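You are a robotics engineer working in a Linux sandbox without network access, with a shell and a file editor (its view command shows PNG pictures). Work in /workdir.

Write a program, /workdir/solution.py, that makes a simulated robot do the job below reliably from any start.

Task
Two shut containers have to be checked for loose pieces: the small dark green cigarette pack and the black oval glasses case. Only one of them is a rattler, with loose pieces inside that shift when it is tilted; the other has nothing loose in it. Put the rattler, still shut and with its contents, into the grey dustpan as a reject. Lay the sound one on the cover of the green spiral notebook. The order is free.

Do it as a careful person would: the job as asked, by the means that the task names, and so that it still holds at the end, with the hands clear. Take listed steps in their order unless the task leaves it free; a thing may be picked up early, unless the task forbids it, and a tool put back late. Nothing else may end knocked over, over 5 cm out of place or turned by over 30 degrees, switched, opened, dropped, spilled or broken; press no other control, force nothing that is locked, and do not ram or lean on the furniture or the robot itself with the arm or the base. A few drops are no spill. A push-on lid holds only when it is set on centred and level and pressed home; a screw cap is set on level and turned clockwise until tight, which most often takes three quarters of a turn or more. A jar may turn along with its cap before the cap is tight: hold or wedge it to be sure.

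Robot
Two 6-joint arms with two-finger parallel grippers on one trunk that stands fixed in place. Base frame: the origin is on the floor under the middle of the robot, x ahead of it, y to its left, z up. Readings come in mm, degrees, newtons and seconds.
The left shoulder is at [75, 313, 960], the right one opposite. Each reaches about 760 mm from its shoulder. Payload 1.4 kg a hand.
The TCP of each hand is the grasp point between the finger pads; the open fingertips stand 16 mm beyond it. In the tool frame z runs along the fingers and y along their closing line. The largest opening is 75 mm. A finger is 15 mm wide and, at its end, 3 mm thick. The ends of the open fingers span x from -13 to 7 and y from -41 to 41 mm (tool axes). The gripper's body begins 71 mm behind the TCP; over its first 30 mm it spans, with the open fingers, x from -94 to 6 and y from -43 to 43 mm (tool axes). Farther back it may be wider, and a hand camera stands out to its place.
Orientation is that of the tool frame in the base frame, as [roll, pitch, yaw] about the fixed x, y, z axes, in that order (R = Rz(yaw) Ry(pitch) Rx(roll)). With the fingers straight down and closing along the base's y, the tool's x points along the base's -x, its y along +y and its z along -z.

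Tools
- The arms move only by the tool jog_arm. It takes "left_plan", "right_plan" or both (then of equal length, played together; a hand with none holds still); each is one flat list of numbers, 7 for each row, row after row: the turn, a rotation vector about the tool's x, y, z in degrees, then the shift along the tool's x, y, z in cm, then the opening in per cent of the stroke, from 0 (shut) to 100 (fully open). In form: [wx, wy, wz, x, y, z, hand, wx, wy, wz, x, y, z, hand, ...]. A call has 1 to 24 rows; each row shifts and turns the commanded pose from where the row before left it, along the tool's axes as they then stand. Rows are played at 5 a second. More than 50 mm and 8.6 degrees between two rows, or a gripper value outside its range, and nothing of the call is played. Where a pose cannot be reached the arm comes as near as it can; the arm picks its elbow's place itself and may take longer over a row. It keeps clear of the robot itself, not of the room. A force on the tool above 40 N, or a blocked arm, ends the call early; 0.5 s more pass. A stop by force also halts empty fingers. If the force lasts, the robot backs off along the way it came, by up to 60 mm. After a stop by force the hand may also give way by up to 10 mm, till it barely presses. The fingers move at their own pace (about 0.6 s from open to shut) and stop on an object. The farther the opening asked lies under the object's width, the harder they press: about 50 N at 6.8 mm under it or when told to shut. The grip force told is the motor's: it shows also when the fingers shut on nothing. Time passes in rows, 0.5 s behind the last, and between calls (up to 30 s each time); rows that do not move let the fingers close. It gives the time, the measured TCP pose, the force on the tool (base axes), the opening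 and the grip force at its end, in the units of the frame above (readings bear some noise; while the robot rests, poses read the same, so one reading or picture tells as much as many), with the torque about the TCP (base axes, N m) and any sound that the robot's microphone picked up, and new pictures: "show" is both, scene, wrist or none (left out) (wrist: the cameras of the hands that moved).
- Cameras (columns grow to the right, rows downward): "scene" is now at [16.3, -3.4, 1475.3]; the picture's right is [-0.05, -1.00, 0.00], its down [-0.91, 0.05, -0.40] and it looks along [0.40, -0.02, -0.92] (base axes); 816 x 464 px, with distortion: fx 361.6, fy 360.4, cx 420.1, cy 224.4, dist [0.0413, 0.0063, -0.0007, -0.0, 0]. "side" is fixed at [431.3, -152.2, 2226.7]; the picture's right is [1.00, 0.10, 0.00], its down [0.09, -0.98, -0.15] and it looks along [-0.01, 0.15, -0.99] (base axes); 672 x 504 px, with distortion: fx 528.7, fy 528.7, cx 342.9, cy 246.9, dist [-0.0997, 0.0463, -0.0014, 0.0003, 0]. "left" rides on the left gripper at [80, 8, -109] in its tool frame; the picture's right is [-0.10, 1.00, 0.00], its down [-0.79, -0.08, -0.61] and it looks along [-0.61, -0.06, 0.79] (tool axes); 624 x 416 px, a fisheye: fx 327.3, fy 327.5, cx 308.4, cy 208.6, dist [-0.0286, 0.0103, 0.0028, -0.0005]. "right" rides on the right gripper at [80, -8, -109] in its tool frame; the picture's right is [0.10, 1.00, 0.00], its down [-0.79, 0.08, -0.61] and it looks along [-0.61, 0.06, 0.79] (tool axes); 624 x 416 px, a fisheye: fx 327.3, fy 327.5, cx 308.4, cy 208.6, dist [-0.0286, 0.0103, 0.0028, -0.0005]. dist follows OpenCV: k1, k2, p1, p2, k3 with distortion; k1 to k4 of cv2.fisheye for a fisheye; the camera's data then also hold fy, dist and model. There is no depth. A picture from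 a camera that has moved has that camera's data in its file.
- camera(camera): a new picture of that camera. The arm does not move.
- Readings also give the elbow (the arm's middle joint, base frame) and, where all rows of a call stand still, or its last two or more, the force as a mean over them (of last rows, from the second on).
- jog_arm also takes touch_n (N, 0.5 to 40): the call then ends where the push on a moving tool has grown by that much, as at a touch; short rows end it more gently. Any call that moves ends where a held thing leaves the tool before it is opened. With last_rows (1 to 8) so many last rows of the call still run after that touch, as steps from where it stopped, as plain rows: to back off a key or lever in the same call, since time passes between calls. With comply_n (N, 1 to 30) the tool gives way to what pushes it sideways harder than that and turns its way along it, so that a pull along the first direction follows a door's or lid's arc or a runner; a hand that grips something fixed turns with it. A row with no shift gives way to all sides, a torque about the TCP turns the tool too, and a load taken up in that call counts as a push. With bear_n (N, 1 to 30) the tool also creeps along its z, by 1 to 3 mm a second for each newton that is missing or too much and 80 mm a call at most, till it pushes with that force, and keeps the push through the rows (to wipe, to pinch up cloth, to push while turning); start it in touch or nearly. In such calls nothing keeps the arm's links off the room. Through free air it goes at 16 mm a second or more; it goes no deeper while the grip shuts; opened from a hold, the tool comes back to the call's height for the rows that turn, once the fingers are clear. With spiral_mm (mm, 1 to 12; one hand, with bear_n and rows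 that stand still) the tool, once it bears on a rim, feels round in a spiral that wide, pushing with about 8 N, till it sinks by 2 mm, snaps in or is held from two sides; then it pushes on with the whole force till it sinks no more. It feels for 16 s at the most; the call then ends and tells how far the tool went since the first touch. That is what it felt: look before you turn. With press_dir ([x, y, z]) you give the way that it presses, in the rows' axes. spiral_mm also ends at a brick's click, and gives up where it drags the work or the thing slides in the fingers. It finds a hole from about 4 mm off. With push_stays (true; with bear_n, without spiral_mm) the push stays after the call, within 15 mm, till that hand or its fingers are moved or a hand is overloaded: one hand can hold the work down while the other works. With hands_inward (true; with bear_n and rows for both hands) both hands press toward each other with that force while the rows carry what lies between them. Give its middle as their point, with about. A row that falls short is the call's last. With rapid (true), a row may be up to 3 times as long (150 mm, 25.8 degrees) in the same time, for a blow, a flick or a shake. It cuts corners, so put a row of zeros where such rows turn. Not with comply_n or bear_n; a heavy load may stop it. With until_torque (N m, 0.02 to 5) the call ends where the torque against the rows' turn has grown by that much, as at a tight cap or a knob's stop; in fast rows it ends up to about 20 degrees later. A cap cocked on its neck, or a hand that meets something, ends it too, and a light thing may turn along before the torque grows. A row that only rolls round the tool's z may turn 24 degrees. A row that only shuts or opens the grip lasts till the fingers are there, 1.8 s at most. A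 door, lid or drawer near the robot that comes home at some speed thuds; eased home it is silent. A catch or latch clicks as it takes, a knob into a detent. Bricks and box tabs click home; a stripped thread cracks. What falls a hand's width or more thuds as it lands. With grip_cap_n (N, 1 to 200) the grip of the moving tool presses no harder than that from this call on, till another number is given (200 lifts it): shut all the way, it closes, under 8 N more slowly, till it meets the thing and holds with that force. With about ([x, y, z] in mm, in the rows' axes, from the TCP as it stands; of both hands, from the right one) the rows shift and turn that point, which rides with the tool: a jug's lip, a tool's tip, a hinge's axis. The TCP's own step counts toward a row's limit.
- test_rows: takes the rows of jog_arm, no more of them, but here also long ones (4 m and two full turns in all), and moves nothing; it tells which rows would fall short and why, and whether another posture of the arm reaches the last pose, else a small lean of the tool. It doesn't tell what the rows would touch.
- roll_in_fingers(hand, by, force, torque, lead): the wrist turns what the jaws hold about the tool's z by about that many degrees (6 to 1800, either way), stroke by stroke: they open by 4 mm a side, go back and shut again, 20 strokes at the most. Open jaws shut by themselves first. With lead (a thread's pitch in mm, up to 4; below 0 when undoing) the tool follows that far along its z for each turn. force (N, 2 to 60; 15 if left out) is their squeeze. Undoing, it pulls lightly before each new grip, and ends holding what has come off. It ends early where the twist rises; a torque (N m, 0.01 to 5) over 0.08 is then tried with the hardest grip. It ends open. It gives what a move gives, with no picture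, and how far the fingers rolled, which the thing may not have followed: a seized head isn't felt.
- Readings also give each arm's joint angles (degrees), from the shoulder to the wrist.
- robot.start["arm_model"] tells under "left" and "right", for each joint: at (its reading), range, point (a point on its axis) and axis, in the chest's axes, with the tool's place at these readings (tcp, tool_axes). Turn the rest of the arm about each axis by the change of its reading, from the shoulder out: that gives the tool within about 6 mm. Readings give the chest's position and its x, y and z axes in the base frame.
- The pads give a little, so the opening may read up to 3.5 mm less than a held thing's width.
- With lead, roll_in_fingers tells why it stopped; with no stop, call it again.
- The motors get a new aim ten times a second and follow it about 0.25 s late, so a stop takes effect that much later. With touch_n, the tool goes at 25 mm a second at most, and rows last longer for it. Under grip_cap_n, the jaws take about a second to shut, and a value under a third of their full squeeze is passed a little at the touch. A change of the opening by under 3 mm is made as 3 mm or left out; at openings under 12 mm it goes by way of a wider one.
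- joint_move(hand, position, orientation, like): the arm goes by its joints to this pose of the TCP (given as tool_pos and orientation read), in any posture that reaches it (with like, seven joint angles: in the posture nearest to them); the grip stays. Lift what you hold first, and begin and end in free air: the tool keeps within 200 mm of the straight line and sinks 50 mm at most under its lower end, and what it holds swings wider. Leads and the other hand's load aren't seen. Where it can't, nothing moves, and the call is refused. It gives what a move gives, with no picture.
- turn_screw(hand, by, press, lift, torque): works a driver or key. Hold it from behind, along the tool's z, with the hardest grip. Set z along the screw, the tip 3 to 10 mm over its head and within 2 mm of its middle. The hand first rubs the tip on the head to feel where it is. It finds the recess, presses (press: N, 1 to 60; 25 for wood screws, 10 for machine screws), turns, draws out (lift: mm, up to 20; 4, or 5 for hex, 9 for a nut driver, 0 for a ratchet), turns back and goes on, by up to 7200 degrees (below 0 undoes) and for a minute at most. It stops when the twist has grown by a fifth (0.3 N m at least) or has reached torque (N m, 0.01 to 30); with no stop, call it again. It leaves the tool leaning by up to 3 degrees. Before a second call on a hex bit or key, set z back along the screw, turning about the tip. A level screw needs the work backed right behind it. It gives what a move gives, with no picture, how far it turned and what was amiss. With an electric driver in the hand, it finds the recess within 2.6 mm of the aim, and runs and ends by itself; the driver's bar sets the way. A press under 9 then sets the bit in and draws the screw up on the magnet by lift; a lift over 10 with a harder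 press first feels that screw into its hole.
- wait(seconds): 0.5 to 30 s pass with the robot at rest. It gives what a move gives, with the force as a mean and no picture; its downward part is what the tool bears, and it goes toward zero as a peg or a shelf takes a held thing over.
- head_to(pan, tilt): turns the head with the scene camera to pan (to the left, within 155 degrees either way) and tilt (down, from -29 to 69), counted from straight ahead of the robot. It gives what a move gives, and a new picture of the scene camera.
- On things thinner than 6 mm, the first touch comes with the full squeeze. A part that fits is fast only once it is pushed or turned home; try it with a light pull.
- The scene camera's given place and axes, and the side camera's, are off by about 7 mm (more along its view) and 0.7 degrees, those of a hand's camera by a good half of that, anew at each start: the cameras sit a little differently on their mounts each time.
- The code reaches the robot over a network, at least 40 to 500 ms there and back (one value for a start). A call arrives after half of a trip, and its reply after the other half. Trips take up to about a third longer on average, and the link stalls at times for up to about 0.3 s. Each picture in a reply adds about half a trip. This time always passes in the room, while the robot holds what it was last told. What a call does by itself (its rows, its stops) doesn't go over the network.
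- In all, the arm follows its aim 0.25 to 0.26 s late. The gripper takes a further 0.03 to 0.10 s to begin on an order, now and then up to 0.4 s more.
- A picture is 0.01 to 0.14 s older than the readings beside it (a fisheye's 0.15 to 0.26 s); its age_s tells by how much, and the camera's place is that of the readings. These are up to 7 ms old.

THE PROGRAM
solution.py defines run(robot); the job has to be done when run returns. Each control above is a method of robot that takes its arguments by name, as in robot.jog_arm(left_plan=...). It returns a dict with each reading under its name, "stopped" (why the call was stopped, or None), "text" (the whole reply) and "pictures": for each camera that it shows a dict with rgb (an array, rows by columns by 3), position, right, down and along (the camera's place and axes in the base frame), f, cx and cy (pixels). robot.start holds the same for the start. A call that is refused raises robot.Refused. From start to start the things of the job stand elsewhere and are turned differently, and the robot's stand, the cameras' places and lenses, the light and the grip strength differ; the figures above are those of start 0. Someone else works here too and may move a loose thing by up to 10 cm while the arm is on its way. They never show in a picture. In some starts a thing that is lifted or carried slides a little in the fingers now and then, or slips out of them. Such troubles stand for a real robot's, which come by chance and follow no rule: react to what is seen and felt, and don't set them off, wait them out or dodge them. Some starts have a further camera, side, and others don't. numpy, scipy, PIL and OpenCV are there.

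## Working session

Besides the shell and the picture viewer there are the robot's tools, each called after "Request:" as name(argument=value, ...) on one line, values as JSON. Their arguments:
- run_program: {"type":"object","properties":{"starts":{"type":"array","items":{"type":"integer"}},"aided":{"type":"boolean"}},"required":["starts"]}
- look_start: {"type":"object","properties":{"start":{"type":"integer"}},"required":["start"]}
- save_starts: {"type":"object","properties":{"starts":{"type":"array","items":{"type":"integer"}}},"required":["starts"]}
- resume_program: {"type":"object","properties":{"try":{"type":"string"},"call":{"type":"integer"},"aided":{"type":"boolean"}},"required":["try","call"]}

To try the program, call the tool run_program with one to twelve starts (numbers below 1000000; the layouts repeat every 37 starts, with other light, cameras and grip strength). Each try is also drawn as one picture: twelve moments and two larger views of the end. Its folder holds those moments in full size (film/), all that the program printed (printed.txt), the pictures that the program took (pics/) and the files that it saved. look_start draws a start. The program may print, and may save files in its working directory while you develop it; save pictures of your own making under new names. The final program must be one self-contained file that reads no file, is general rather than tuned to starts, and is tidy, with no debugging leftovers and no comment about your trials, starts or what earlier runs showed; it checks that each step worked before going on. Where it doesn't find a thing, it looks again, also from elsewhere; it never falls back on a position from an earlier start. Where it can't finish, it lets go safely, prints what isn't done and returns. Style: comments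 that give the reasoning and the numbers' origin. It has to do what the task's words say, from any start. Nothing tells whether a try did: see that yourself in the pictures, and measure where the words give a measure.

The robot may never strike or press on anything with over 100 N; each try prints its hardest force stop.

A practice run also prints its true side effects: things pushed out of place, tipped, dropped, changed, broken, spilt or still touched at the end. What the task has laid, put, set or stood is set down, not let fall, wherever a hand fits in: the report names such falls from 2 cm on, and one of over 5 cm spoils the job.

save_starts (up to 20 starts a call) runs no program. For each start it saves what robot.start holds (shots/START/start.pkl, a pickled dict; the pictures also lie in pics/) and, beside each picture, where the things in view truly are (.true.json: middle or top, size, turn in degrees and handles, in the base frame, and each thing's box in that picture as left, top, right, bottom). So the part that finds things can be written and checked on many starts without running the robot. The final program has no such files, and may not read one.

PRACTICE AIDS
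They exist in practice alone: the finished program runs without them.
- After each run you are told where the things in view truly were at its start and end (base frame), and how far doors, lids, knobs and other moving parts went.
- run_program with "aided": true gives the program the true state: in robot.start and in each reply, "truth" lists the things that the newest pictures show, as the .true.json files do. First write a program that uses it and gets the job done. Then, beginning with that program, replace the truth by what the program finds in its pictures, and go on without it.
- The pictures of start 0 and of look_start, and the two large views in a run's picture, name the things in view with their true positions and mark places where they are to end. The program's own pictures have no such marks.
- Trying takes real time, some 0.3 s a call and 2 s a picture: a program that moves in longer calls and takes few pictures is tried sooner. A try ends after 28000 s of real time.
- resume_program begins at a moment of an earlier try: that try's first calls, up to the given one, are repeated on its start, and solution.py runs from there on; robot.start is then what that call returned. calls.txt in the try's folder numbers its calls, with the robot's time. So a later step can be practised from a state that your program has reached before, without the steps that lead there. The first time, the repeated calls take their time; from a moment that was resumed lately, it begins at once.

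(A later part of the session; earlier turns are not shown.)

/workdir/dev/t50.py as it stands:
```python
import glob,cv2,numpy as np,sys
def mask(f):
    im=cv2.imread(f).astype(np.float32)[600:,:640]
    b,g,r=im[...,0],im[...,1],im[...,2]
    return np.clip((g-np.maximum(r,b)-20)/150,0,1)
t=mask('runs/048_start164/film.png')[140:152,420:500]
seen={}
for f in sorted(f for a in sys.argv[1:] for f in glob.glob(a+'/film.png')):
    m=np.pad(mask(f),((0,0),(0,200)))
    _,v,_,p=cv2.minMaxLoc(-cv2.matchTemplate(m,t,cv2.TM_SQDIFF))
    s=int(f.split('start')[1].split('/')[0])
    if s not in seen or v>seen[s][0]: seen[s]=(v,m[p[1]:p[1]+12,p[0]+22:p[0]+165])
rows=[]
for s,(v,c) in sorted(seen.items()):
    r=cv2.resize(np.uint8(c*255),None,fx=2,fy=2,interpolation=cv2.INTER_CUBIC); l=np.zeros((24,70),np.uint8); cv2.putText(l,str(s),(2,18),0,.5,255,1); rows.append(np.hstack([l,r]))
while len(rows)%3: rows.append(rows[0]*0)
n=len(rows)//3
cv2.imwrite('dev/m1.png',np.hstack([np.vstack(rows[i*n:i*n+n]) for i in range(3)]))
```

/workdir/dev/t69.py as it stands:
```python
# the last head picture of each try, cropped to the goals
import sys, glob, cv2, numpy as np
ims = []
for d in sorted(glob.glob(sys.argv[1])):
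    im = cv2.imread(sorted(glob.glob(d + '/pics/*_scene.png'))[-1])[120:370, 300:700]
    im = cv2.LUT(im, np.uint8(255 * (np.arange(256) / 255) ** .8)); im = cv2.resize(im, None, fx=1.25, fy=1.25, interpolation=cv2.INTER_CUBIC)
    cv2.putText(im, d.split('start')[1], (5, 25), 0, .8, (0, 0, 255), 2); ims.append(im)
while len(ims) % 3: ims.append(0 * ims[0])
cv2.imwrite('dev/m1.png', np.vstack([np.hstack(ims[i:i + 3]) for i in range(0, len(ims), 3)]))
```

View /workdir/dev/m1.png

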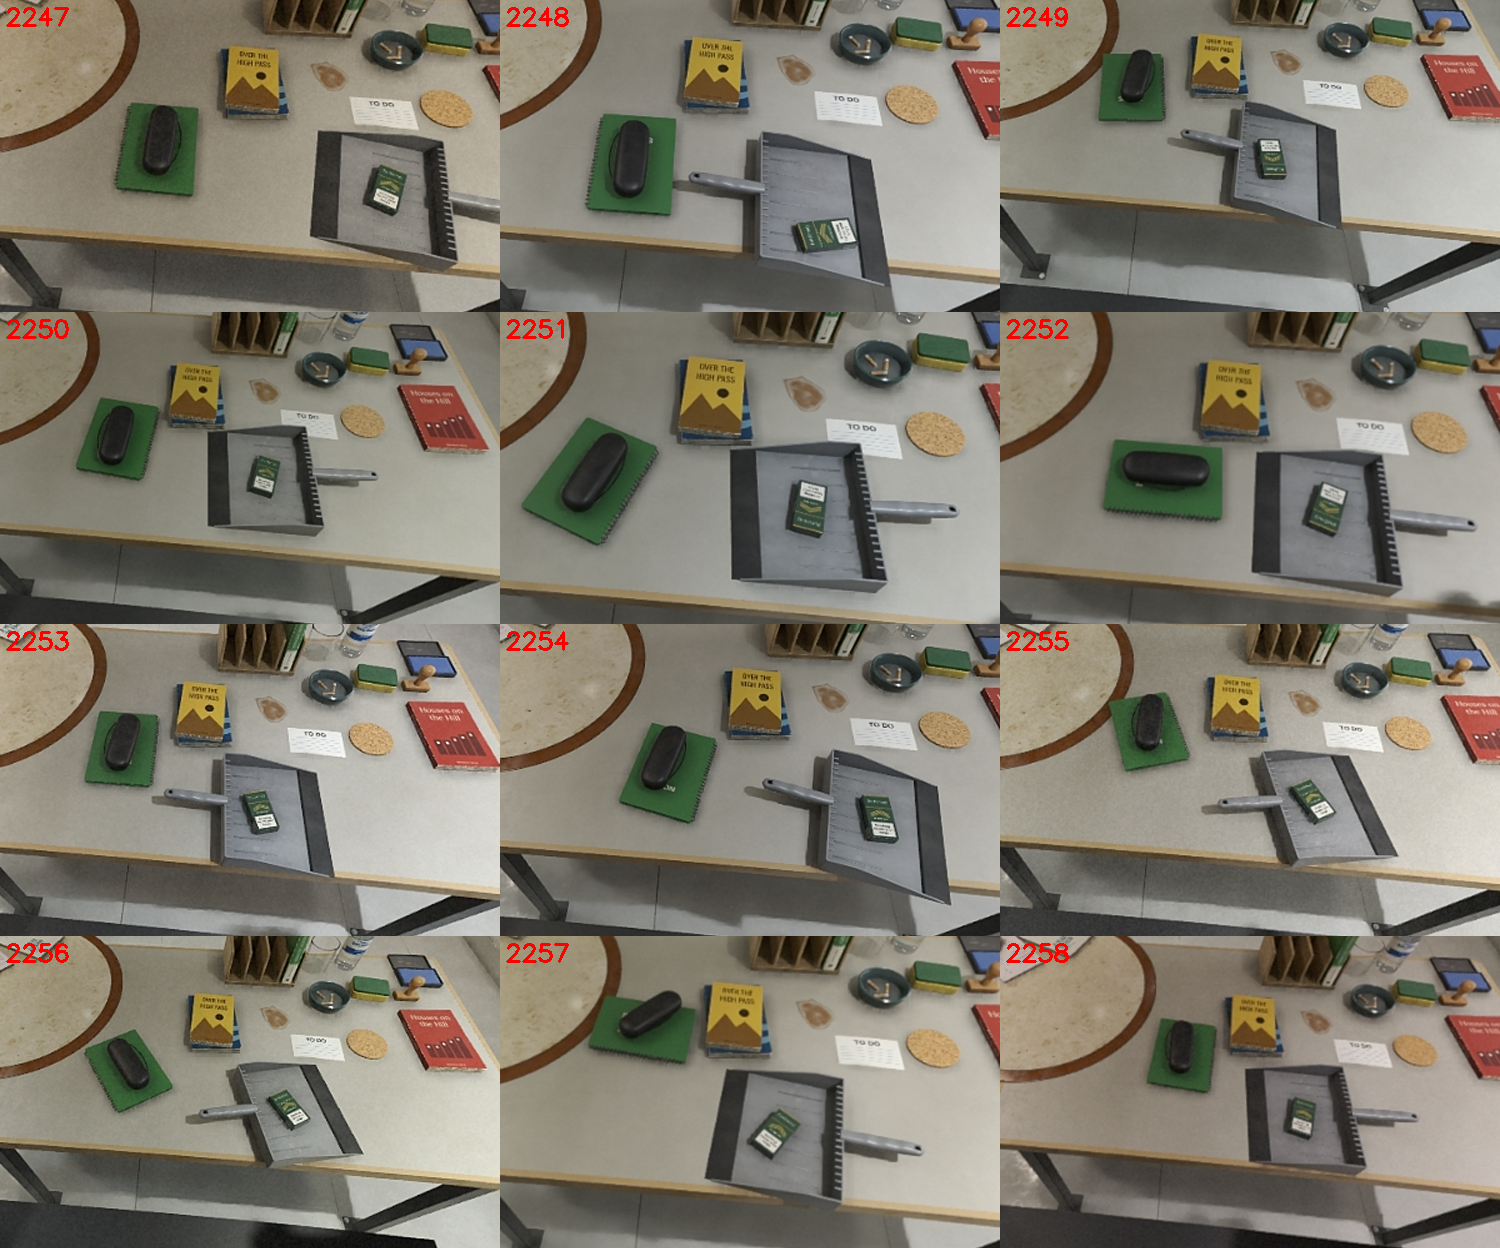

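View /workdir/dev/m2.png

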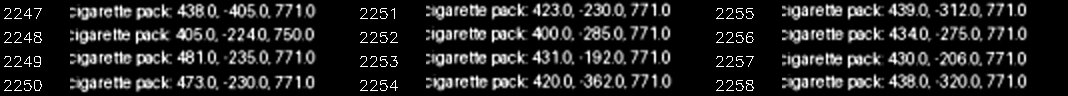

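Request:
run_program(starts=[2259,2260,2261,2262,2263,2264,2265,2266,2267,2268,2269,2272], aided=false)

```text
start 2259: the program ran to its end; ended at 226 s after 102 calls; force stops 0; side effects: none; picture: runs/075_start2259/film.png
truly, at the start (base frame, mm): cigarette pack middle [764.0, 179.0, 753.0], turned 44.0 degrees; dustpan middle [378.0, -444.0, 775.0], turned 103.0 degrees; glasses case middle [444.0, 170.0, 763.0], turned -158.0 degrees; notebook middle [530.0, 20.0, 749.0], turned 90.0 degrees; cover of the yellow paperback book middle [648.0, -162.0, 775.0], turned to -0.0 degrees (shut 0.0, open 180.0); front half of the yellow paperback book middle [648.0, -162.0, 772.0], turned to -0.0 degrees (shut 0.0, open 180.0); yellow paperback book middle [648.0, -162.0, 765.0], turned -94.0 degrees; cover of the blue paperback book middle [650.0, -165.0, 760.0], turned to -0.0 degrees (shut 0.0, open 180.0); front half of the blue paperback book middle [650.0, -165.0, 756.0], turned to -0.0 degrees (shut 0.0, open 180.0); blue paperback book middle [650.0, -165.0, 747.0], turned -86.0 degrees
truly, at the end (base frame, mm): cigarette pack middle [372.0, -400.0, 757.0], turned 89.0 degrees; dustpan middle [378.0, -444.0, 775.0], turned 103.0 degrees; glasses case middle [529.0, 22.0, 776.0], turned 177.0 degrees; notebook middle [530.0, 20.0, 749.0], turned 90.0 degrees; cigarette pack lid middle [330.0, -399.0, 760.0], turned to -0.0 degrees (shut 0.0, open 150.0)
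truly, parts that move: cover of the yellow paperback book turns from 0 (shut) to 180 (open) degrees: -0 at the start, -0 to -0 on the way, -0 at the end; front half of the yellow paperback book turns from 0 (shut) to 180 (open) degrees: -0 at the start, -0 to -0 on the way, -0 at the end; cover of the blue paperback book turns from 0 (shut) to 180 (open) degrees: -0 at the start, -0 to -0 on the way, -0 at the end; front half of the blue paperback book turns from 0 (shut) to 180 (open) degrees: -0 at the start, -0 to -0 on the way, -0 at the end; cigarette pack lid turns from 0 (shut) to 150 (open) degrees: -0 at the start, -0 to -0 on the way, -0 at the end; cover of the white paperback book turns from 0 (shut) to 180 (open) degrees: -0 at the start, -0 to -0 on the way, -0 at the end; front half of the white paperback book turns from 0 (shut) to 180 (open) degrees: -0 at the start, -0 to -0 on the way, -0 at the end; cover of the pale pink paperback book turns from 0 (shut) to 180 (open) degrees: -0 at the start, -0 to -0 on the way, -0 at the end
Looking again: the glasses case has been moved.
Tilted the glasses case: nothing was heard or felt.
Tilted the cigarette pack: nothing was heard or felt.
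No rattle was heard or felt in either; the cigarette pack is the reject by elimination.
Done: the glasses case lies on the notebook.
Done: the cigarette pack lies in the dustpan.

start 2260: the program ran to its end; ended at 205 s after 97 calls; force stops 0; side effects: none; picture: runs/075_start2260/film.png
truly, at the start (base frame, mm): cigarette pack middle [749.0, 244.0, 753.0], turned 74.0 degrees; dustpan middle [430.0, -159.0, 775.0], turned -83.0 degrees; glasses case middle [355.0, 244.0, 763.0], turned 90.0 degrees; notebook middle [580.0, 120.0, 749.0], turned 90.0 degrees
truly, at the end (base frame, mm): cigarette pack middle [442.0, -205.0, 757.0], turned -66.0 degrees; dustpan middle [430.0, -159.0, 775.0], turned -83.0 degrees; glasses case middle [575.0, 121.0, 776.0], turned 174.0 degrees; notebook middle [580.0, 120.0, 749.0], turned 90.0 degrees
truly, parts that move: cigarette pack lid turns from 0 (shut) to 150 (open) degrees: -0 at the start, -0 to -0 on the way, -0 at the end; cover of the yellow paperback book turns from 0 (shut) to 180 (open) degrees: -0 at the start, -0 to -0 on the way, -0 at the end; front half of the yellow paperback book turns from 0 (shut) to 180 (open) degrees: -0 at the start, -0 to -0 on the way, -0 at the end; cover of the blue paperback book turns from 0 (shut) to 180 (open) degrees: -0 at the start, -0 to -0 on the way, -0 at the end; front half of the blue paperback book turns from 0 (shut) to 180 (open) degrees: -0 at the start, -0 to -0 on the way, -0 at the end; cover of the white paperback book turns from 0 (shut) to 180 (open) degrees: -0 at the start, -0 to -0 on the way, -0 at the end; front half of the white paperback book turns from 0 (shut) to 180 (open) degrees: -0 at the start, -0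 to -0 on the way, -0 at the end
Tilted the glasses case: nothing was heard or felt.
Tilted the cigarette pack: nothing was heard or felt.
No rattle was heard or felt in either; the cigarette pack is the reject by elimination.
Done: the glasses case lies on the notebook.
Done: the cigarette pack lies in the dustpan.

start 2261: the program ran to its end; ended at 159 s after 87 calls; force stops 0; side effects: none; picture: runs/075_start2261/film.png
truly, at the start (base frame, mm): cigarette pack middle [605.0, 359.0, 753.0], turned 8.0 degrees; dustpan middle [423.0, -318.0, 775.0], turned 90.0 degrees; glasses case middle [423.0, 198.0, 763.0], turned 177.0 degrees; notebook middle [530.0, 70.0, 749.0], turned 90.0 degrees; cigarette pack lid middle [599.0, 400.0, 756.0], turned to -0.0 degrees (shut 0.0, open 150.0); cover of the yellow paperback book middle [648.0, -112.0, 775.0], turned to -0.0 degrees (shut 0.0, open 180.0); front half of the yellow paperback book middle [648.0, -112.0, 772.0], turned to -0.0 degrees (shut 0.0, open 180.0)
truly, at the end (base frame, mm): cigarette pack middle [419.0, -272.0, 757.0], turned -101.0 degrees; dustpan middle [423.0, -317.0, 775.0], turned 90.0 degrees; glasses case middle [532.0, 81.0, 776.0], turned -175.0 degrees; notebook middle [530.0, 70.0, 749.0], turned 90.0 degrees
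truly, parts that move: cigarette pack lid turns from 0 (shut) to 150 (open) degrees: -0 at the start, -0 to -0 on the way, 0 at the end; cover of the yellow paperback book turns from 0 (shut) to 180 (open) degrees: -0 at the start, -0 to -0 on the way, -0 at the end; front half of the yellow paperback book turns from 0 (shut) to 180 (open) degrees: -0 at the start, -0 to -0 on the way, -0 at the end; cover of the pale pink paperback book turns from 0 (shut) to 180 (open) degrees: -0 at the start, -0 to -0 on the way, -0 at the end; front half of the pale pink paperback book turns from 0 (shut) to 180 (open) degrees: -0 at the start, -0 to -0 on the way, -0 at the end; cover of the white paperback book turns from 0 (shut) to 180 (open) degrees: -0 at the start, -0 to -0 on the way, -0 at the end; front half of the white paperback book turns from 0 (shut) to 180 (open) degrees: -0 at the start, -0 to -0 on the way, -0 at the end; cover of the black paperback book turns from 0 (shut) to 180 (open) degrees: -0 at the start, -0 to -0 on the way, -0 at the end
Tilted the glasses case: nothing was heard or felt.
Tilted the cigarette pack: nothing was heard or felt.
No rattle was heard or felt in either; the cigarette pack is the reject by elimination.
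Done: the glasses case lies on the notebook.
Done: the cigarette pack lies in the dustpan.

start 2262: the program ran to its end; ended at 159 s after 87 calls; force stops 0; side effects: none; picture: runs/075_start2262/film.png
truly, at the start (base frame, mm): cigarette pack middle [613.0, 287.0, 753.0], turned -107.0 degrees; dustpan middle [423.0, -318.0, 775.0], turned 90.0 degrees; glasses case middle [321.0, 196.0, 763.0], turned -15.0 degrees; notebook middle [530.0, 70.0, 749.0], turned 90.0 degrees; cover of the yellow paperback book middle [648.0, -112.0, 775.0], turned to -0.0 degrees (shut 0.0, open 180.0); front half of the yellow paperback book middle [648.0, -112.0, 772.0], turned to -0.0 degrees (shut 0.0, open 180.0); yellow paperback book middle [648.0, -112.0, 765.0], turned -94.0 degrees; cover of the blue paperback book middle [650.0, -115.0, 760.0], turned to -0.0 degrees (shut 0.0, open 180.0)
truly, at the end (base frame, mm): cigarette pack middle [418.0, -262.0, 757.0], turned -102.0 degrees; dustpan middle [423.0, -317.0, 775.0], turned 90.0 degrees; glasses case middle [519.0, 74.0, 776.0], turned -6.0 degrees; notebook middle [530.0, 70.0, 749.0], turned 90.0 degrees
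truly, parts that move: cover of the yellow paperback book turns from 0 (shut) to 180 (open) degrees: -0 at the start, -0 to -0 on the way, -0 at the end; front half of the yellow paperback book turns from 0 (shut) to 180 (open) degrees: -0 at the start, -0 to -0 on the way, -0 at the end; cover of the blue paperback book turns from 0 (shut) to 180 (open) degrees: -0 at the start, -0 to -0 on the way, -0 at the end; cigarette pack lid turns from 0 (shut) to 150 (open) degrees: -0 at the start, -0 to -0 on the way, 0 at the end; front half of the blue paperback book turns from 0 (shut) to 180 (open) degrees: -0 at the start, -0 to -0 on the way, -0 at the end; cover of the pale pink paperback book turns from 0 (shut) to 180 (open) degrees: -0 at the start, -0 to -0 on the way, -0 at the end; front half of the pale pink paperback book turns from 0 (shut) to 180 (open) degrees: -0 at the start, -0 to -0 on the way, -0 at the end; cover of the white paperback book turns from 0 (shut) to 180 (open) degrees: -0 at the start, -0 to -0 on the way, -0 at the end
Looking again: the glasses case has been moved.
Tilted the glasses case: nothing was heard or felt.
Tilted the cigarette pack: nothing was heard or felt.
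No rattle was heard or felt in either; the cigarette pack is the reject by elimination.
Done: the glasses case lies on the notebook.
Done: the cigarette pack lies in the dustpan.

start 2263: the program ran to its end; ended at 138 s after 78 calls; force stops 0; side effects: none; picture: runs/075_start2263/film.png
truly, at the start (base frame, mm): cigarette pack middle [637.0, 470.0, 753.0], turned 130.0 degrees; dustpan middle [406.0, -320.0, 775.0], turned 85.0 degrees; glasses case middle [347.0, 321.0, 763.0], turned -93.0 degrees; notebook middle [623.0, 89.0, 749.0], turned -108.0 degrees
truly, at the end (base frame, mm): cigarette pack middle [420.0, -277.0, 757.0], turned 70.0 degrees; dustpan middle [406.0, -320.0, 775.0], turned 85.0 degrees; glasses case middle [622.0, 90.0, 776.0], turned 160.0 degrees; notebook middle [623.0, 89.0, 749.0], turned -108.0 degrees; cigarette pack lid middle [380.0, -263.0, 760.0], turned to 0.0 degrees (shut 0.0, open 150.0)
truly, parts that move: cigarette pack lid turns from 0 (shut) to 150 (open) degrees: -0 at the start, -0 to -0 on the way, 0 at the end; cover of the yellow paperback book turns from 0 (shut) to 180 (open) degrees: -0 at the start, -0 to -0 on the way, -0 at the end; front half of the yellow paperback book turns from 0 (shut) to 180 (open) degrees: -0 at the start, -0 to -0 on the way, -0 at the end; cover of the blue paperback book turns from 0 (shut) to 180 (open) degrees: -0 at the start, -0 to -0 on the way, -0 at the end; front half of the blue paperback book turns from 0 (shut) to 180 (open) degrees: -0 at the start, -0 to -0 on the way, -0 at the end; cover of the pale pink paperback book turns from 0 (shut) to 180 (open) degrees: -0 at the start, -0 to -0 on the way, -0 at the end; front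 half of the pale pink paperback book turns from 0 (shut) to 180 (open) degrees: -0 at the start, -0 to -0 on the way, -0 at the end; cover of the black paperback book turns from 0 (shut) to 180 (open) degrees: -0 at the start, -0 to -0 on the way, -0 at the end
Tilted the glasses case: nothing was heard or felt.
Tilted the cigarette pack: nothing was heard or felt.
No rattle was heard or felt in either; the cigarette pack is the reject by elimination.
Done: the glasses case lies on the notebook.
Done: the cigarette pack lies in the dustpan.

start 2264: the program ran to its end; ended at 168 s after 86 calls; force stops 0; side effects: none; picture: runs/075_start2264/film.png
truly, at the start (base frame, mm): cigarette pack middle [673.0, 261.0, 753.0], turned -12.0 degrees; dustpan middle [423.0, -368.0, 775.0], turned 90.0 degrees; glasses case middle [320.0, 246.0, 763.0], turned -37.0 degrees; notebook middle [568.0, 15.0, 749.0], turned -88.0 degrees; cover of the yellow paperback book middle [648.0, -162.0, 775.0], turned to -0.0 degrees (shut 0.0, open 180.0); front half of the yellow paperback book middle [648.0, -162.0, 772.0], turned to -0.0 degrees (shut 0.0, open 180.0); yellow paperback book middle [648.0, -162.0, 765.0], turned -94.0 degrees; cover of the blue paperback book middle [650.0, -165.0, 760.0], turned to -0.0 degrees (shut 0.0, open 180.0); front half of the blue paperback book middle [650.0, -165.0, 756.0], turned to -0.0 degrees (shut 0.0, open 180.0); blue paperback book middle [650.0, -165.0, 747.0], turned -86.0 degrees
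truly, at the end (base frame, mm): cigarette pack middle [419.0, -314.0, 757.0], turned -107.0 degrees; dustpan middle [423.0, -368.0, 775.0], turned 90.0 degrees; glasses case middle [556.0, 28.0, 776.0], turned -1.0 degrees; notebook middle [568.0, 15.0, 749.0], turned -88.0 degrees
truly, parts that move: cover of the yellow paperback book turns from 0 (shut) to 180 (open) degrees: -0 at the start, -0 to -0 on the way, -0 at the end; front half of the yellow paperback book turns from 0 (shut) to 180 (open) degrees: -0 at the start, -0 to -0 on the way, -0 at the end; cover of the blue paperback book turns from 0 (shut) to 180 (open) degrees: -0 at the start, -0 to -0 on the way, -0 at the end; front half of the blue paperback book turns from 0 (shut) to 180 (open) degrees: -0 at the start, -0 to -0 on the way, -0 at the end; cigarette pack lid turns from 0 (shut) to 150 (open) degrees: -0 at the start, -0 to -0 on the way, 0 at the end; cover of the white paperback book turns from 0 (shut) to 180 (open) degrees: -0 at the start, -0 to -0 on the way, -0 at the end; front half of the white paperback book turns from 0 (shut) to 180 (open) degrees: -0 at the start, -0 to -0 on the way, -0 at the end; cover of the pale pink paperback book turns from 0 (shut) to 180 (open) degrees: -0 at the start, -0 to -0 on the way, -0 at the end
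Tilted the glasses case: nothing was heard or felt.
Tilted the cigarette pack: nothing was heard or felt.
No rattle was heard or felt in either; the cigarette pack is the reject by elimination.
Done: the glasses case lies on the notebook.
Done: the cigarette pack lies in the dustpan.

start 2265: the program ran to its end; ended at 250 s after 118 calls; force stops 0; side effects: none; picture: runs/075_start2265/film.png
truly, at the start (base frame, mm): cigarette pack middle [710.0, 407.0, 753.0], turned -135.0 degrees; dustpan middle [378.0, -343.0, 775.0], turned 88.0 degrees; glasses case middle [318.0, 340.0, 763.0], turned -83.0 degrees; notebook middle [498.0, 77.0, 749.0], turned 82.0 degrees; cover of the yellow paperback book middle [648.0, -112.0, 775.0], turned to -0.0 degrees (shut 0.0, open 180.0); front half of the yellow paperback book middle [648.0, -112.0, 772.0], turned to -0.0 degrees (shut 0.0, open 180.0); yellow paperback book middle [648.0, -112.0, 765.0], turned -94.0 degrees
truly, at the end (base frame, mm): cigarette pack middle [376.0, -300.0, 757.0], turned -106.0 degrees; dustpan middle [378.0, -343.0, 775.0], turned 88.0 degrees; glasses case middle [498.0, 75.0, 776.0], turned 169.0 degrees; notebook middle [498.0, 77.0, 749.0], turned 82.0 degrees; cigarette pack lid middle [417.0, -311.0, 760.0], turned to -0.0 degrees (shut 0.0, open 150.0)
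truly, parts that move: cover of the yellow paperback book turns from 0 (shut) to 180 (open) degrees: -0 at the start, -0 to -0 on the way, -0 at the end; front half of the yellow paperback book turns from 0 (shut) to 180 (open) degrees: -0 at the start, -0 to -0 on the way, -0 at the end; cigarette pack lid turns from 0 (shut) to 150 (open) degrees: -0 at the start, -0 to -0 on the way, -0 at the end; cover of the pale pink paperback book turns from 0 (shut) to 180 (open) degrees: -0 at the start, -0 to -0 on the way, -0 at the end; front half of the pale pink paperback book turns from 0 (shut) to 180 (open) degrees: -0 at the start, -0 to -0 on the way, -0 at the end; cover of the white paperback book turns from 0 (shut) to 180 (open) degrees: -0 at the start, -0 to -0 on the way, -0 at the end; front half of the white paperback book turns from 0 (shut) to 180 (open) degrees: -0 at the start, -0 to -0 on the way, -0 at the end; cover of the black paperback book turns from 0 (shut) to 180 (open) degrees: -0 at the start, -0 to -0 on the way, -0 at the end
Tilted the glasses case: nothing was heard or felt.
Tilted the cigarette pack: nothing was heard or felt.
No rattle was heard or felt in either; the cigarette pack is the reject by elimination.
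Done: the glasses case lies on the notebook.
Done: the cigarette pack lies in the dustpan.

start 2266: the program ran to its end; ended at 228 s after 105 calls; force stops 0; side effects: none; picture: runs/075_start2266/film.png
truly, at the start (base frame, mm): cigarette pack middle [762.0, 202.0, 753.0], turned -61.0 degrees; dustpan middle [473.0, -318.0, 775.0], turned 90.0 degrees; glasses case middle [418.0, 340.0, 763.0], turned -34.0 degrees; notebook middle [466.0, 34.0, 749.0], turned -28.0 degrees
truly, at the end (base frame, mm): cigarette pack middle [472.0, -268.0, 757.0], turned -106.0 degrees; dustpan middle [473.0, -318.0, 775.0], turned 90.0 degrees; glasses case middle [469.0, 39.0, 776.0], turned -120.0 degrees; notebook middle [466.0, 34.0, 749.0], turned -28.0 degrees
truly, parts that move: cigarette pack lid turns from 0 (shut) to 150 (open) degrees: -0 at the start, -0 to 0.7 on the way, -0 at the end; cover of the yellow paperback book turns from 0 (shut) to 180 (open) degrees: -0 at the start, -0 to -0 on the way, -0 at the end; front half of the yellow paperback book turns from 0 (shut) to 180 (open) degrees: -0 at the start, -0 to -0 on the way, -0 at the end; cover of the blue paperback book turns from 0 (shut) to 180 (open) degrees: -0 at the start, -0 to -0 on the way, -0 at the end; front half of the blue paperback book turns from 0 (shut) to 180 (open) degrees: -0 at the start, -0 to -0 on the way, -0 at the end; cover of the white paperback book turns from 0 (shut) to 180 (open) degrees: -0 at the start, -0 to -0 on the way, -0 at the end; front half of the white paperback book turns from 0 (shut) to 180 (open) degrees: -0 at the start, -0 to -0 on the way, -0 at the end; cover of the pale pink paperback book turns from 0 (shut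) to 180 (open) degrees: -0 at the start, -0 to -0 on the way, -0 at the end
Tilted the glasses case: nothing was heard or felt.
Tilted the cigarette pack: nothing was heard or felt.
No rattle was heard or felt in either; the cigarette pack is the reject by elimination.
Done: the glasses case lies on the notebook.
Done: the cigarette pack lies in the dustpan.

start 2267: the program ran to its end; ended at 159 s after 82 calls; force stops 0; side effects: none; picture: runs/075_start2267/film.png
truly, at the start (base frame, mm): cigarette pack middle [682.0, 322.0, 753.0], turned -87.0 degrees; dustpan middle [423.0, -318.0, 775.0], turned 90.0 degrees; glasses case middle [333.0, 218.0, 763.0], turned -60.0 degrees; notebook middle [573.0, 88.0, 749.0], turned -83.0 degrees; cover of the yellow paperback book middle [648.0, -112.0, 775.0], turned to -0.0 degrees (shut 0.0, open 180.0); front half of the yellow paperback book middle [648.0, -112.0, 772.0], turned to -0.0 degrees (shut 0.0, open 180.0); yellow paperback book middle [648.0, -112.0, 765.0], turned -94.0 degrees; cover of the blue paperback book middle [650.0, -115.0, 760.0], turned to -0.0 degrees (shut 0.0, open 180.0)
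truly, at the end (base frame, mm): cigarette pack middle [408.0, -269.0, 757.0], turned -101.0 degrees; dustpan middle [423.0, -318.0, 775.0], turned 90.0 degrees; glasses case middle [560.0, 83.0, 776.0], turned 4.0 degrees; notebook middle [573.0, 88.0, 749.0], turned -83.0 degrees
truly, parts that move: cover of the yellow paperback book turns from 0 (shut) to 180 (open) degrees: -0 at the start, -0 to -0 on the way, -0 at the end; front half of the yellow paperback book turns from 0 (shut) to 180 (open) degrees: -0 at the start, -0 to -0 on the way, -0 at the end; cover of the blue paperback book turns from 0 (shut) to 180 (open) degrees: -0 at the start, -0 to -0 on the way, -0 at the end; cigarette pack lid turns from 0 (shut) to 150 (open) degrees: -0 at the start, -0 to 0.4 on the way, -0 at the end; front half of the blue paperback book turns from 0 (shut) to 180 (open) degrees: -0 at the start, -0 to -0 on the way, -0 at the end; cover of the pale pink paperback book turns from 0 (shut) to 180 (open) degrees: -0 at the start, -0 to -0 on the way, -0 at the end; front half of the pale pink paperback book turns from 0 (shut) to 180 (open) degrees: -0 at the start, -0 to -0 on the way, -0 at the end; cover of the white paperback book turns from 0 (shut) to 180 (open) degrees: -0 at the start, -0 to -0 on the way, -0 at the end
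Tilted the glasses case: nothing was heard or felt.
Tilted the cigarette pack: nothing was heard or felt.
No rattle was heard or felt in either; the cigarette pack is the reject by elimination.
Done: the glasses case lies on the notebook.
Done: the cigarette pack lies in the dustpan.

start 2268: the program ran to its end; ended at 143 s after 80 calls; force stops 0; side effects: none; picture: runs/075_start2268/film.png
truly, at the start (base frame, mm): cigarette pack middle [624.0, 376.0, 753.0], turned 51.0 degrees; dustpan middle [447.0, -309.0, 775.0], turned 86.0 degrees; glasses case middle [399.0, 320.0, 763.0], turned 62.0 degrees; notebook middle [464.0, 74.0, 749.0], turned -164.0 degrees
truly, at the end (base frame, mm): cigarette pack middle [462.0, -279.0, 757.0], turned 72.0 degrees; dustpan middle [447.0, -309.0, 775.0], turned 86.0 degrees; glasses case middle [465.0, 75.0, 776.0], turned -72.0 degrees; notebook middle [464.0, 74.0, 749.0], turned -164.0 degrees
truly, parts that move: cigarette pack lid turns from 0 (shut) to 150 (open) degrees: -0 at the start, -0 to -0 on the way, -0 at the end; cover of the yellow paperback book turns from 0 (shut) to 180 (open) degrees: -0 at the start, -0 to -0 on the way, -0 at the end; front half of the yellow paperback book turns from 0 (shut) to 180 (open) degrees: -0 at the start, -0 to -0 on the way, -0 at the end; cover of the blue paperback book turns from 0 (shut) to 180 (open) degrees: -0 at the start, -0 to -0 on the way, -0 at the end; front half of the blue paperback book turns from 0 (shut) to 180 (open) degrees: -0 at the start, -0 to -0 on the way, -0 at the end; cover of the pale pink paperback book turns from 0 (shut) to 180 (open) degrees: -0 at the start, -0 to -0 on the way, -0 at the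 end; front half of the pale pink paperback book turns from 0 (shut) to 180 (open) degrees: -0 at the start, -0 to -0 on the way, -0 at the end; cover of the black paperback book turns from 0 (shut) to 180 (open) degrees: -0 at the start, -0 to -0 on the way, -0 at the end
Tilted the glasses case: nothing was heard or felt.
Tilted the cigarette pack: nothing was heard or felt.
No rattle was heard or felt in either; the cigarette pack is the reject by elimination.
Done: the glasses case lies on the notebook.
Done: the cigarette pack lies in the dustpan.

start 2269: the program ran to its end; ended at 172 s after 85 calls; force stops 0; side effects: none; picture: runs/075_start2269/film.png
truly, at the start (base frame, mm): cigarette pack middle [560.0, 356.0, 753.0], turned -155.0 degrees; dustpan middle [395.0, -313.0, 775.0], turned 85.0 degrees; glasses case middle [351.0, 252.0, 763.0], turned -106.0 degrees; notebook middle [548.0, 146.0, 749.0], turned 81.0 degrees; cover of the yellow paperback book middle [648.0, -62.0, 775.0], turned to -0.0 degrees (shut 0.0, open 180.0); front half of the yellow paperback book middle [648.0, -62.0, 772.0], turned to -0.0 degrees (shut 0.0, open 180.0); yellow paperback book middle [648.0, -62.0, 765.0], turned -94.0 degrees; cover of the blue paperback book middle [650.0, -65.0, 760.0], turned to -0.0 degrees (shut 0.0, open 180.0); front half of the blue paperback book middle [650.0, -65.0, 756.0], turned to -0.0 degrees (shut 0.0, open 180.0)
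truly, at the end (base frame, mm): cigarette pack middle [387.0, -254.0, 757.0], turned -107.0 degrees; dustpan middle [395.0, -313.0, 775.0], turned 85.0 degrees; glasses case middle [530.0, 157.0, 776.0], turned -10.0 degrees; notebook middle [548.0, 146.0, 749.0], turned 81.0 degrees
truly, parts that move: cover of the yellow paperback book turns from 0 (shut) to 180 (open) degrees: -0 at the start, -0 to -0 on the way, -0 at the end; front half of the yellow paperback book turns from 0 (shut) to 180 (open) degrees: -0 at the start, -0 to -0 on the way, -0 at the end; cover of the blue paperback book turns from 0 (shut) to 180 (open) degrees: -0 at the start, -0 to -0 on the way, -0 at the end; front half of the blue paperback book turns from 0 (shut) to 180 (open) degrees: -0 at the start, -0 to -0 on the way, -0 at the end; cigarette pack lid turns from 0 (shut) to 150 (open) degrees: -0 at the start, -0 to -0 on the way, -0 at the end
Looking again: the glasses case has been moved.
Tilted the glasses case: nothing was heard or felt.
Tilted the cigarette pack: nothing was heard or felt.
No rattle was heard or felt in either; the cigarette pack is the reject by elimination.
Done: the glasses case lies on the notebook.
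Done: the cigarette pack lies in the dustpan.

start 2272: the program ran to its end; ended at 404 s after 174 calls; force stops 1, the hardest at 40 N; side effects: none; picture: runs/075_start2272/film.png
truly, at the start (base frame, mm): cigarette pack middle [769.0, 314.0, 753.0], turned 8.0 degrees; dustpan middle [473.0, -268.0, 775.0], turned 90.0 degrees; glasses case middle [366.0, 244.0, 763.0], turned -61.0 degrees; notebook middle [619.0, 125.0, 749.0], turned -101.0 degrees
truly, at the end (base frame, mm): cigarette pack middle [489.0, -224.0, 757.0], turned 80.0 degrees; dustpan middle [473.0, -268.0, 775.0], turned 90.0 degrees; glasses case middle [615.0, 109.0, 776.0], turned -12.0 degrees; notebook middle [619.0, 125.0, 749.0], turned -101.0 degrees
truly, parts that move: cigarette pack lid turns from 0 (shut) to 150 (open) degrees: -0 at the start, -0 to -0 on the way, 0 at the end; cover of the white paperback book turns from 0 (shut) to 180 (open) degrees: -0 at the start, -0 to -0 on the way, -0 at the end; front half of the white paperback book turns from 0 (shut) to 180 (open) degrees: -0 at the start, -0 to -0 on the way, -0 at the end; cover of the yellow paperback book turns from 0 (shut) to 180 (open) degrees: -0 at the start, -0 to -0 on the way, -0 at the end; front half of the yellow paperback book turns from 0 (shut) to 180 (open) degrees: -0 at the start, -0 to -0 on the way, -0 at the end; cover of the blue paperback book turns from 0 (shut) to 180 (open) degrees: -0 at the start, -0 to -0 on the way, -0 at the end; front half of the blue paperback book turns from 0 (shut) to 180 (open) degrees: -0 at the start, -0 to -0 on the way, -0 at the end; cover of the pale pink paperback book turns from 0 (shut) to 180 (open) degrees: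 -0 at the start, -0 to -0 on the way, -0 at the end
Looking again: the glasses case has been moved.
Looking again: left arm: stopped in row 3 (left hand): the force on the tool passed its limit at 40 N (the readings are from after the stop); the commanded pose is now the measured one.
Tilted the glasses case: nothing was heard or felt.
Tilted the cigarette pack: nothing was heard or felt.
No rattle was heard or felt in either; the cigarette pack is the reject by elimination.
Done: the glasses case lies on the notebook.
Done: the cigarette pack lies in the dustpan.
```

```bash
cd /workdir && python dev/t50.py 'runs/075_*' && cp dev/m1.png dev/m2.png && python dev/t69.py 'runs/075_*' && python - <<'E'
import cv2, numpy as np
a = cv2.resize(cv2.imread('dev/m1.png'), None, fx=.72, fy=.72, interpolation=cv2.INTER_AREA); b = cv2.imread('dev/m2.png')
b = np.pad(b, ((0, 0), (0, max(a.shape[1] - b.shape[1], 0)), (0, 0)))[:, :a.shape[1]]
cv2.imwrite('dev/m1.png', np.vstack([a, b]))
E
grep -n -i -B7 -A3 -E "stop|force" runs/075_start2272/calls.txt | cut -c1-120 | head -30; awk '{printf "%s:%s:%s ", $1,$2,substr($4,1,1)}' runs/075_start2272/calls.txt | cut -c480-1400; cmp solution.py runs/075_start2272/solution.py && cmp solution.py runs/074_start2247/solution.py && echo same
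```

```text
.9:j 49:145.1:j 50:146.9:j 51:148.8:j 52:152.6:j 53:153.6:h 54:161.3:j 55:165.0:j 56:166.8:j 57:168.3:j 58:170.0:j 59:172.0:j 60:175.8:j 61:176.8:h 62:183.6:j 63:186.1:j 64:188.1:j 65:191.8:j 66:195.6:j 67:197.5:j 68:200.9:j 69:201.9:h 70:209.4:j 71:215.7:j 72:217.4:j 73:219.1:j 74:222.8:j 75:224.4:j 76:226.3:j 77:229.7:j 78:230.7:h 79:237.2:j 80:239.4:j 81:240.5:j 82:241.7:j 83:242.8:j 84:244.0:j 85:246.9:j 86:248.0:h 87:254.7:j 88:256.8:j 89:258.0:j 90:259.0:j 91:260.1:j 92:261.3:j 93:262.4:j 94:265.2:j 95:266.2:h 96:272.7:j 97:274.1:j 98:275.4:j 99:277.2:j 100:278.0:j 101:279.7:j 102:280.5:j 103:281.8:j 104:283.2:j 105:284.5:j 106:290.0:j 107:290.7:j 108:294.8:j 109:300.2:j 110:300.9:j 111:304.9:j 112:306.7:j 113:306.9:c 114:308.1:j 115:308.1:c 116:308.9:j 117:309.7:j 118:310.4:j 119:311.2:j 120:312.1:j 121:313.3:j 122:314.4:j 123:316.1:j 124:317.2:j 125:320.8:j 126:321.8:h 127:328.2:j 128:330.5:j 129:332
same
```

View /workdir/dev/m1.png

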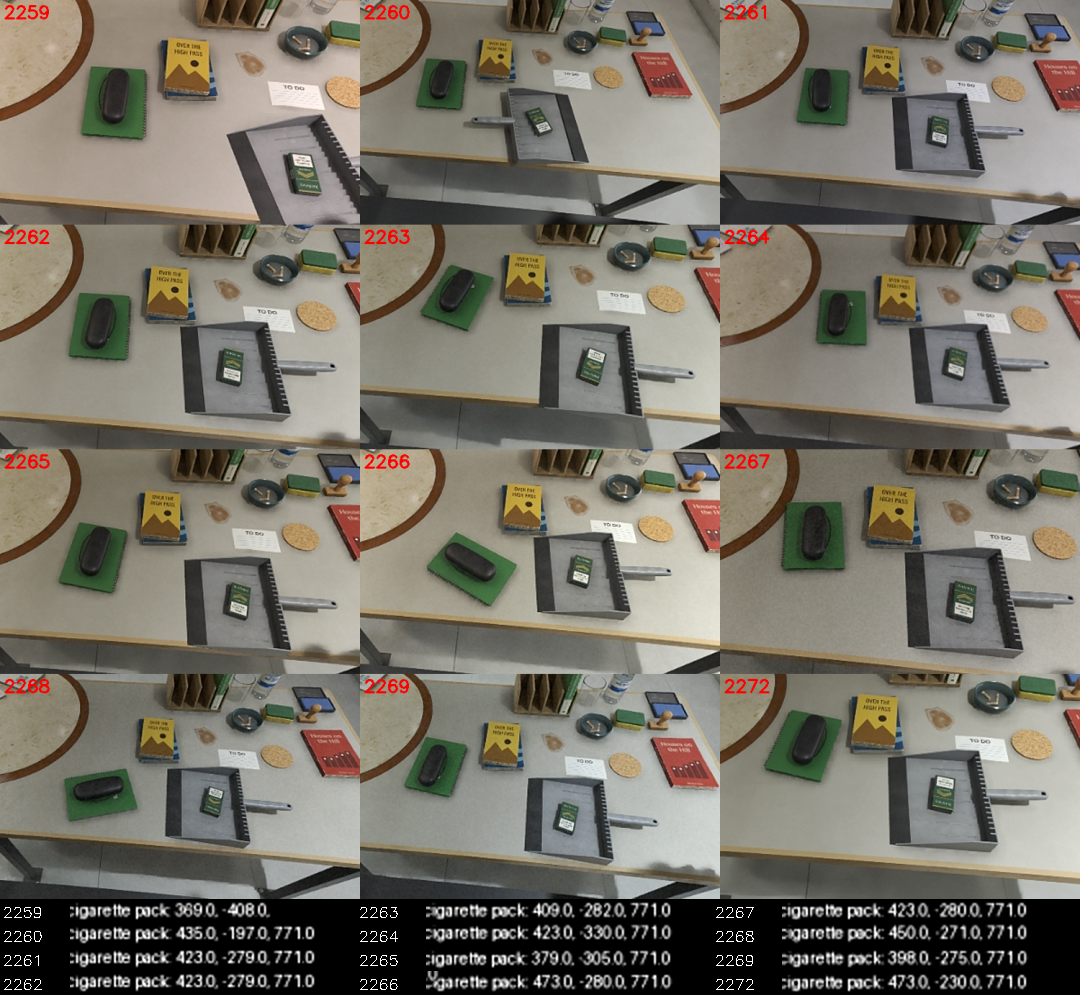

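```bash
cd /workdir && python - <<'E'
import glob, cv2, numpy as np
P = sorted(glob.glob('runs/075_start2272/pics/*.png'))
P = [p for p in P if not p.split('/')[-1].startswith('000')]
groups = []
for p in P:
    if 'scene' in p: groups.append([p])
    else: groups[-1].append(p)
print([len(g) - 1 for g in groups])
i = next(k for k, g in enumerate(groups) if len(g) > 6)     # the round in which the case was lifted and tilted
g = groups[i - 1]; print(g, groups[i][0])
ims = [cv2.resize(cv2.imread(p), (468, 312)) for p in g[-2:]] + [cv2.resize(cv2.imread(groups[i][0])[150:400, 130:505], (468, 312))]
cv2.imwrite('dev/m1.png', np.hstack(ims))
E
cmp solution.py dev/final_v10.py && grep -c -i -E "truth|pickle|imwrite|open\(" solution.py
```

```text
[2, 2, 2, 2, 2, 2, 2, 2, 2, 2, 3, 9, 0, 0, 7, 0, 0, 4, 0, 0, 0]
['runs/075_start2272/pics/113_scene.png', 'runs/075_start2272/pics/114_left.png', 'runs/075_start2272/pics/115_left.png', 'runs/075_start2272/pics/116_left.png'] runs/075_start2272/pics/123_scene.png
0
```

View /workdir/dev/m1.png

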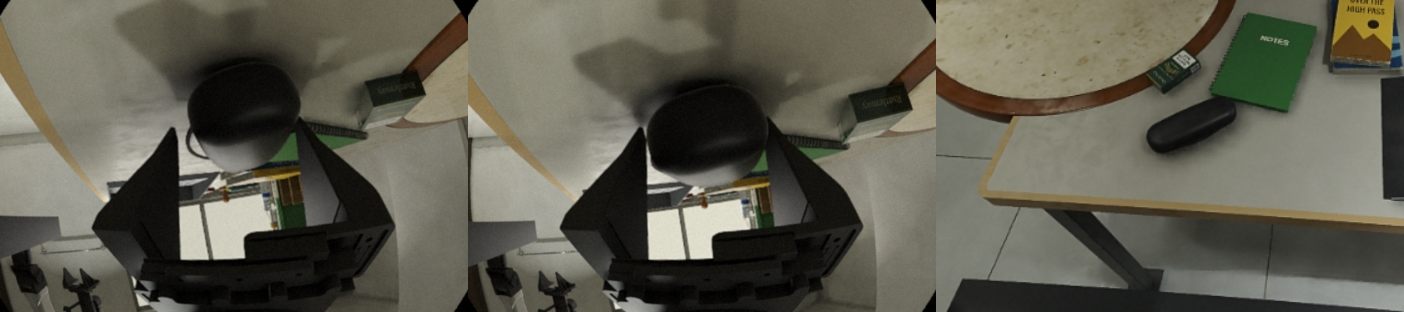

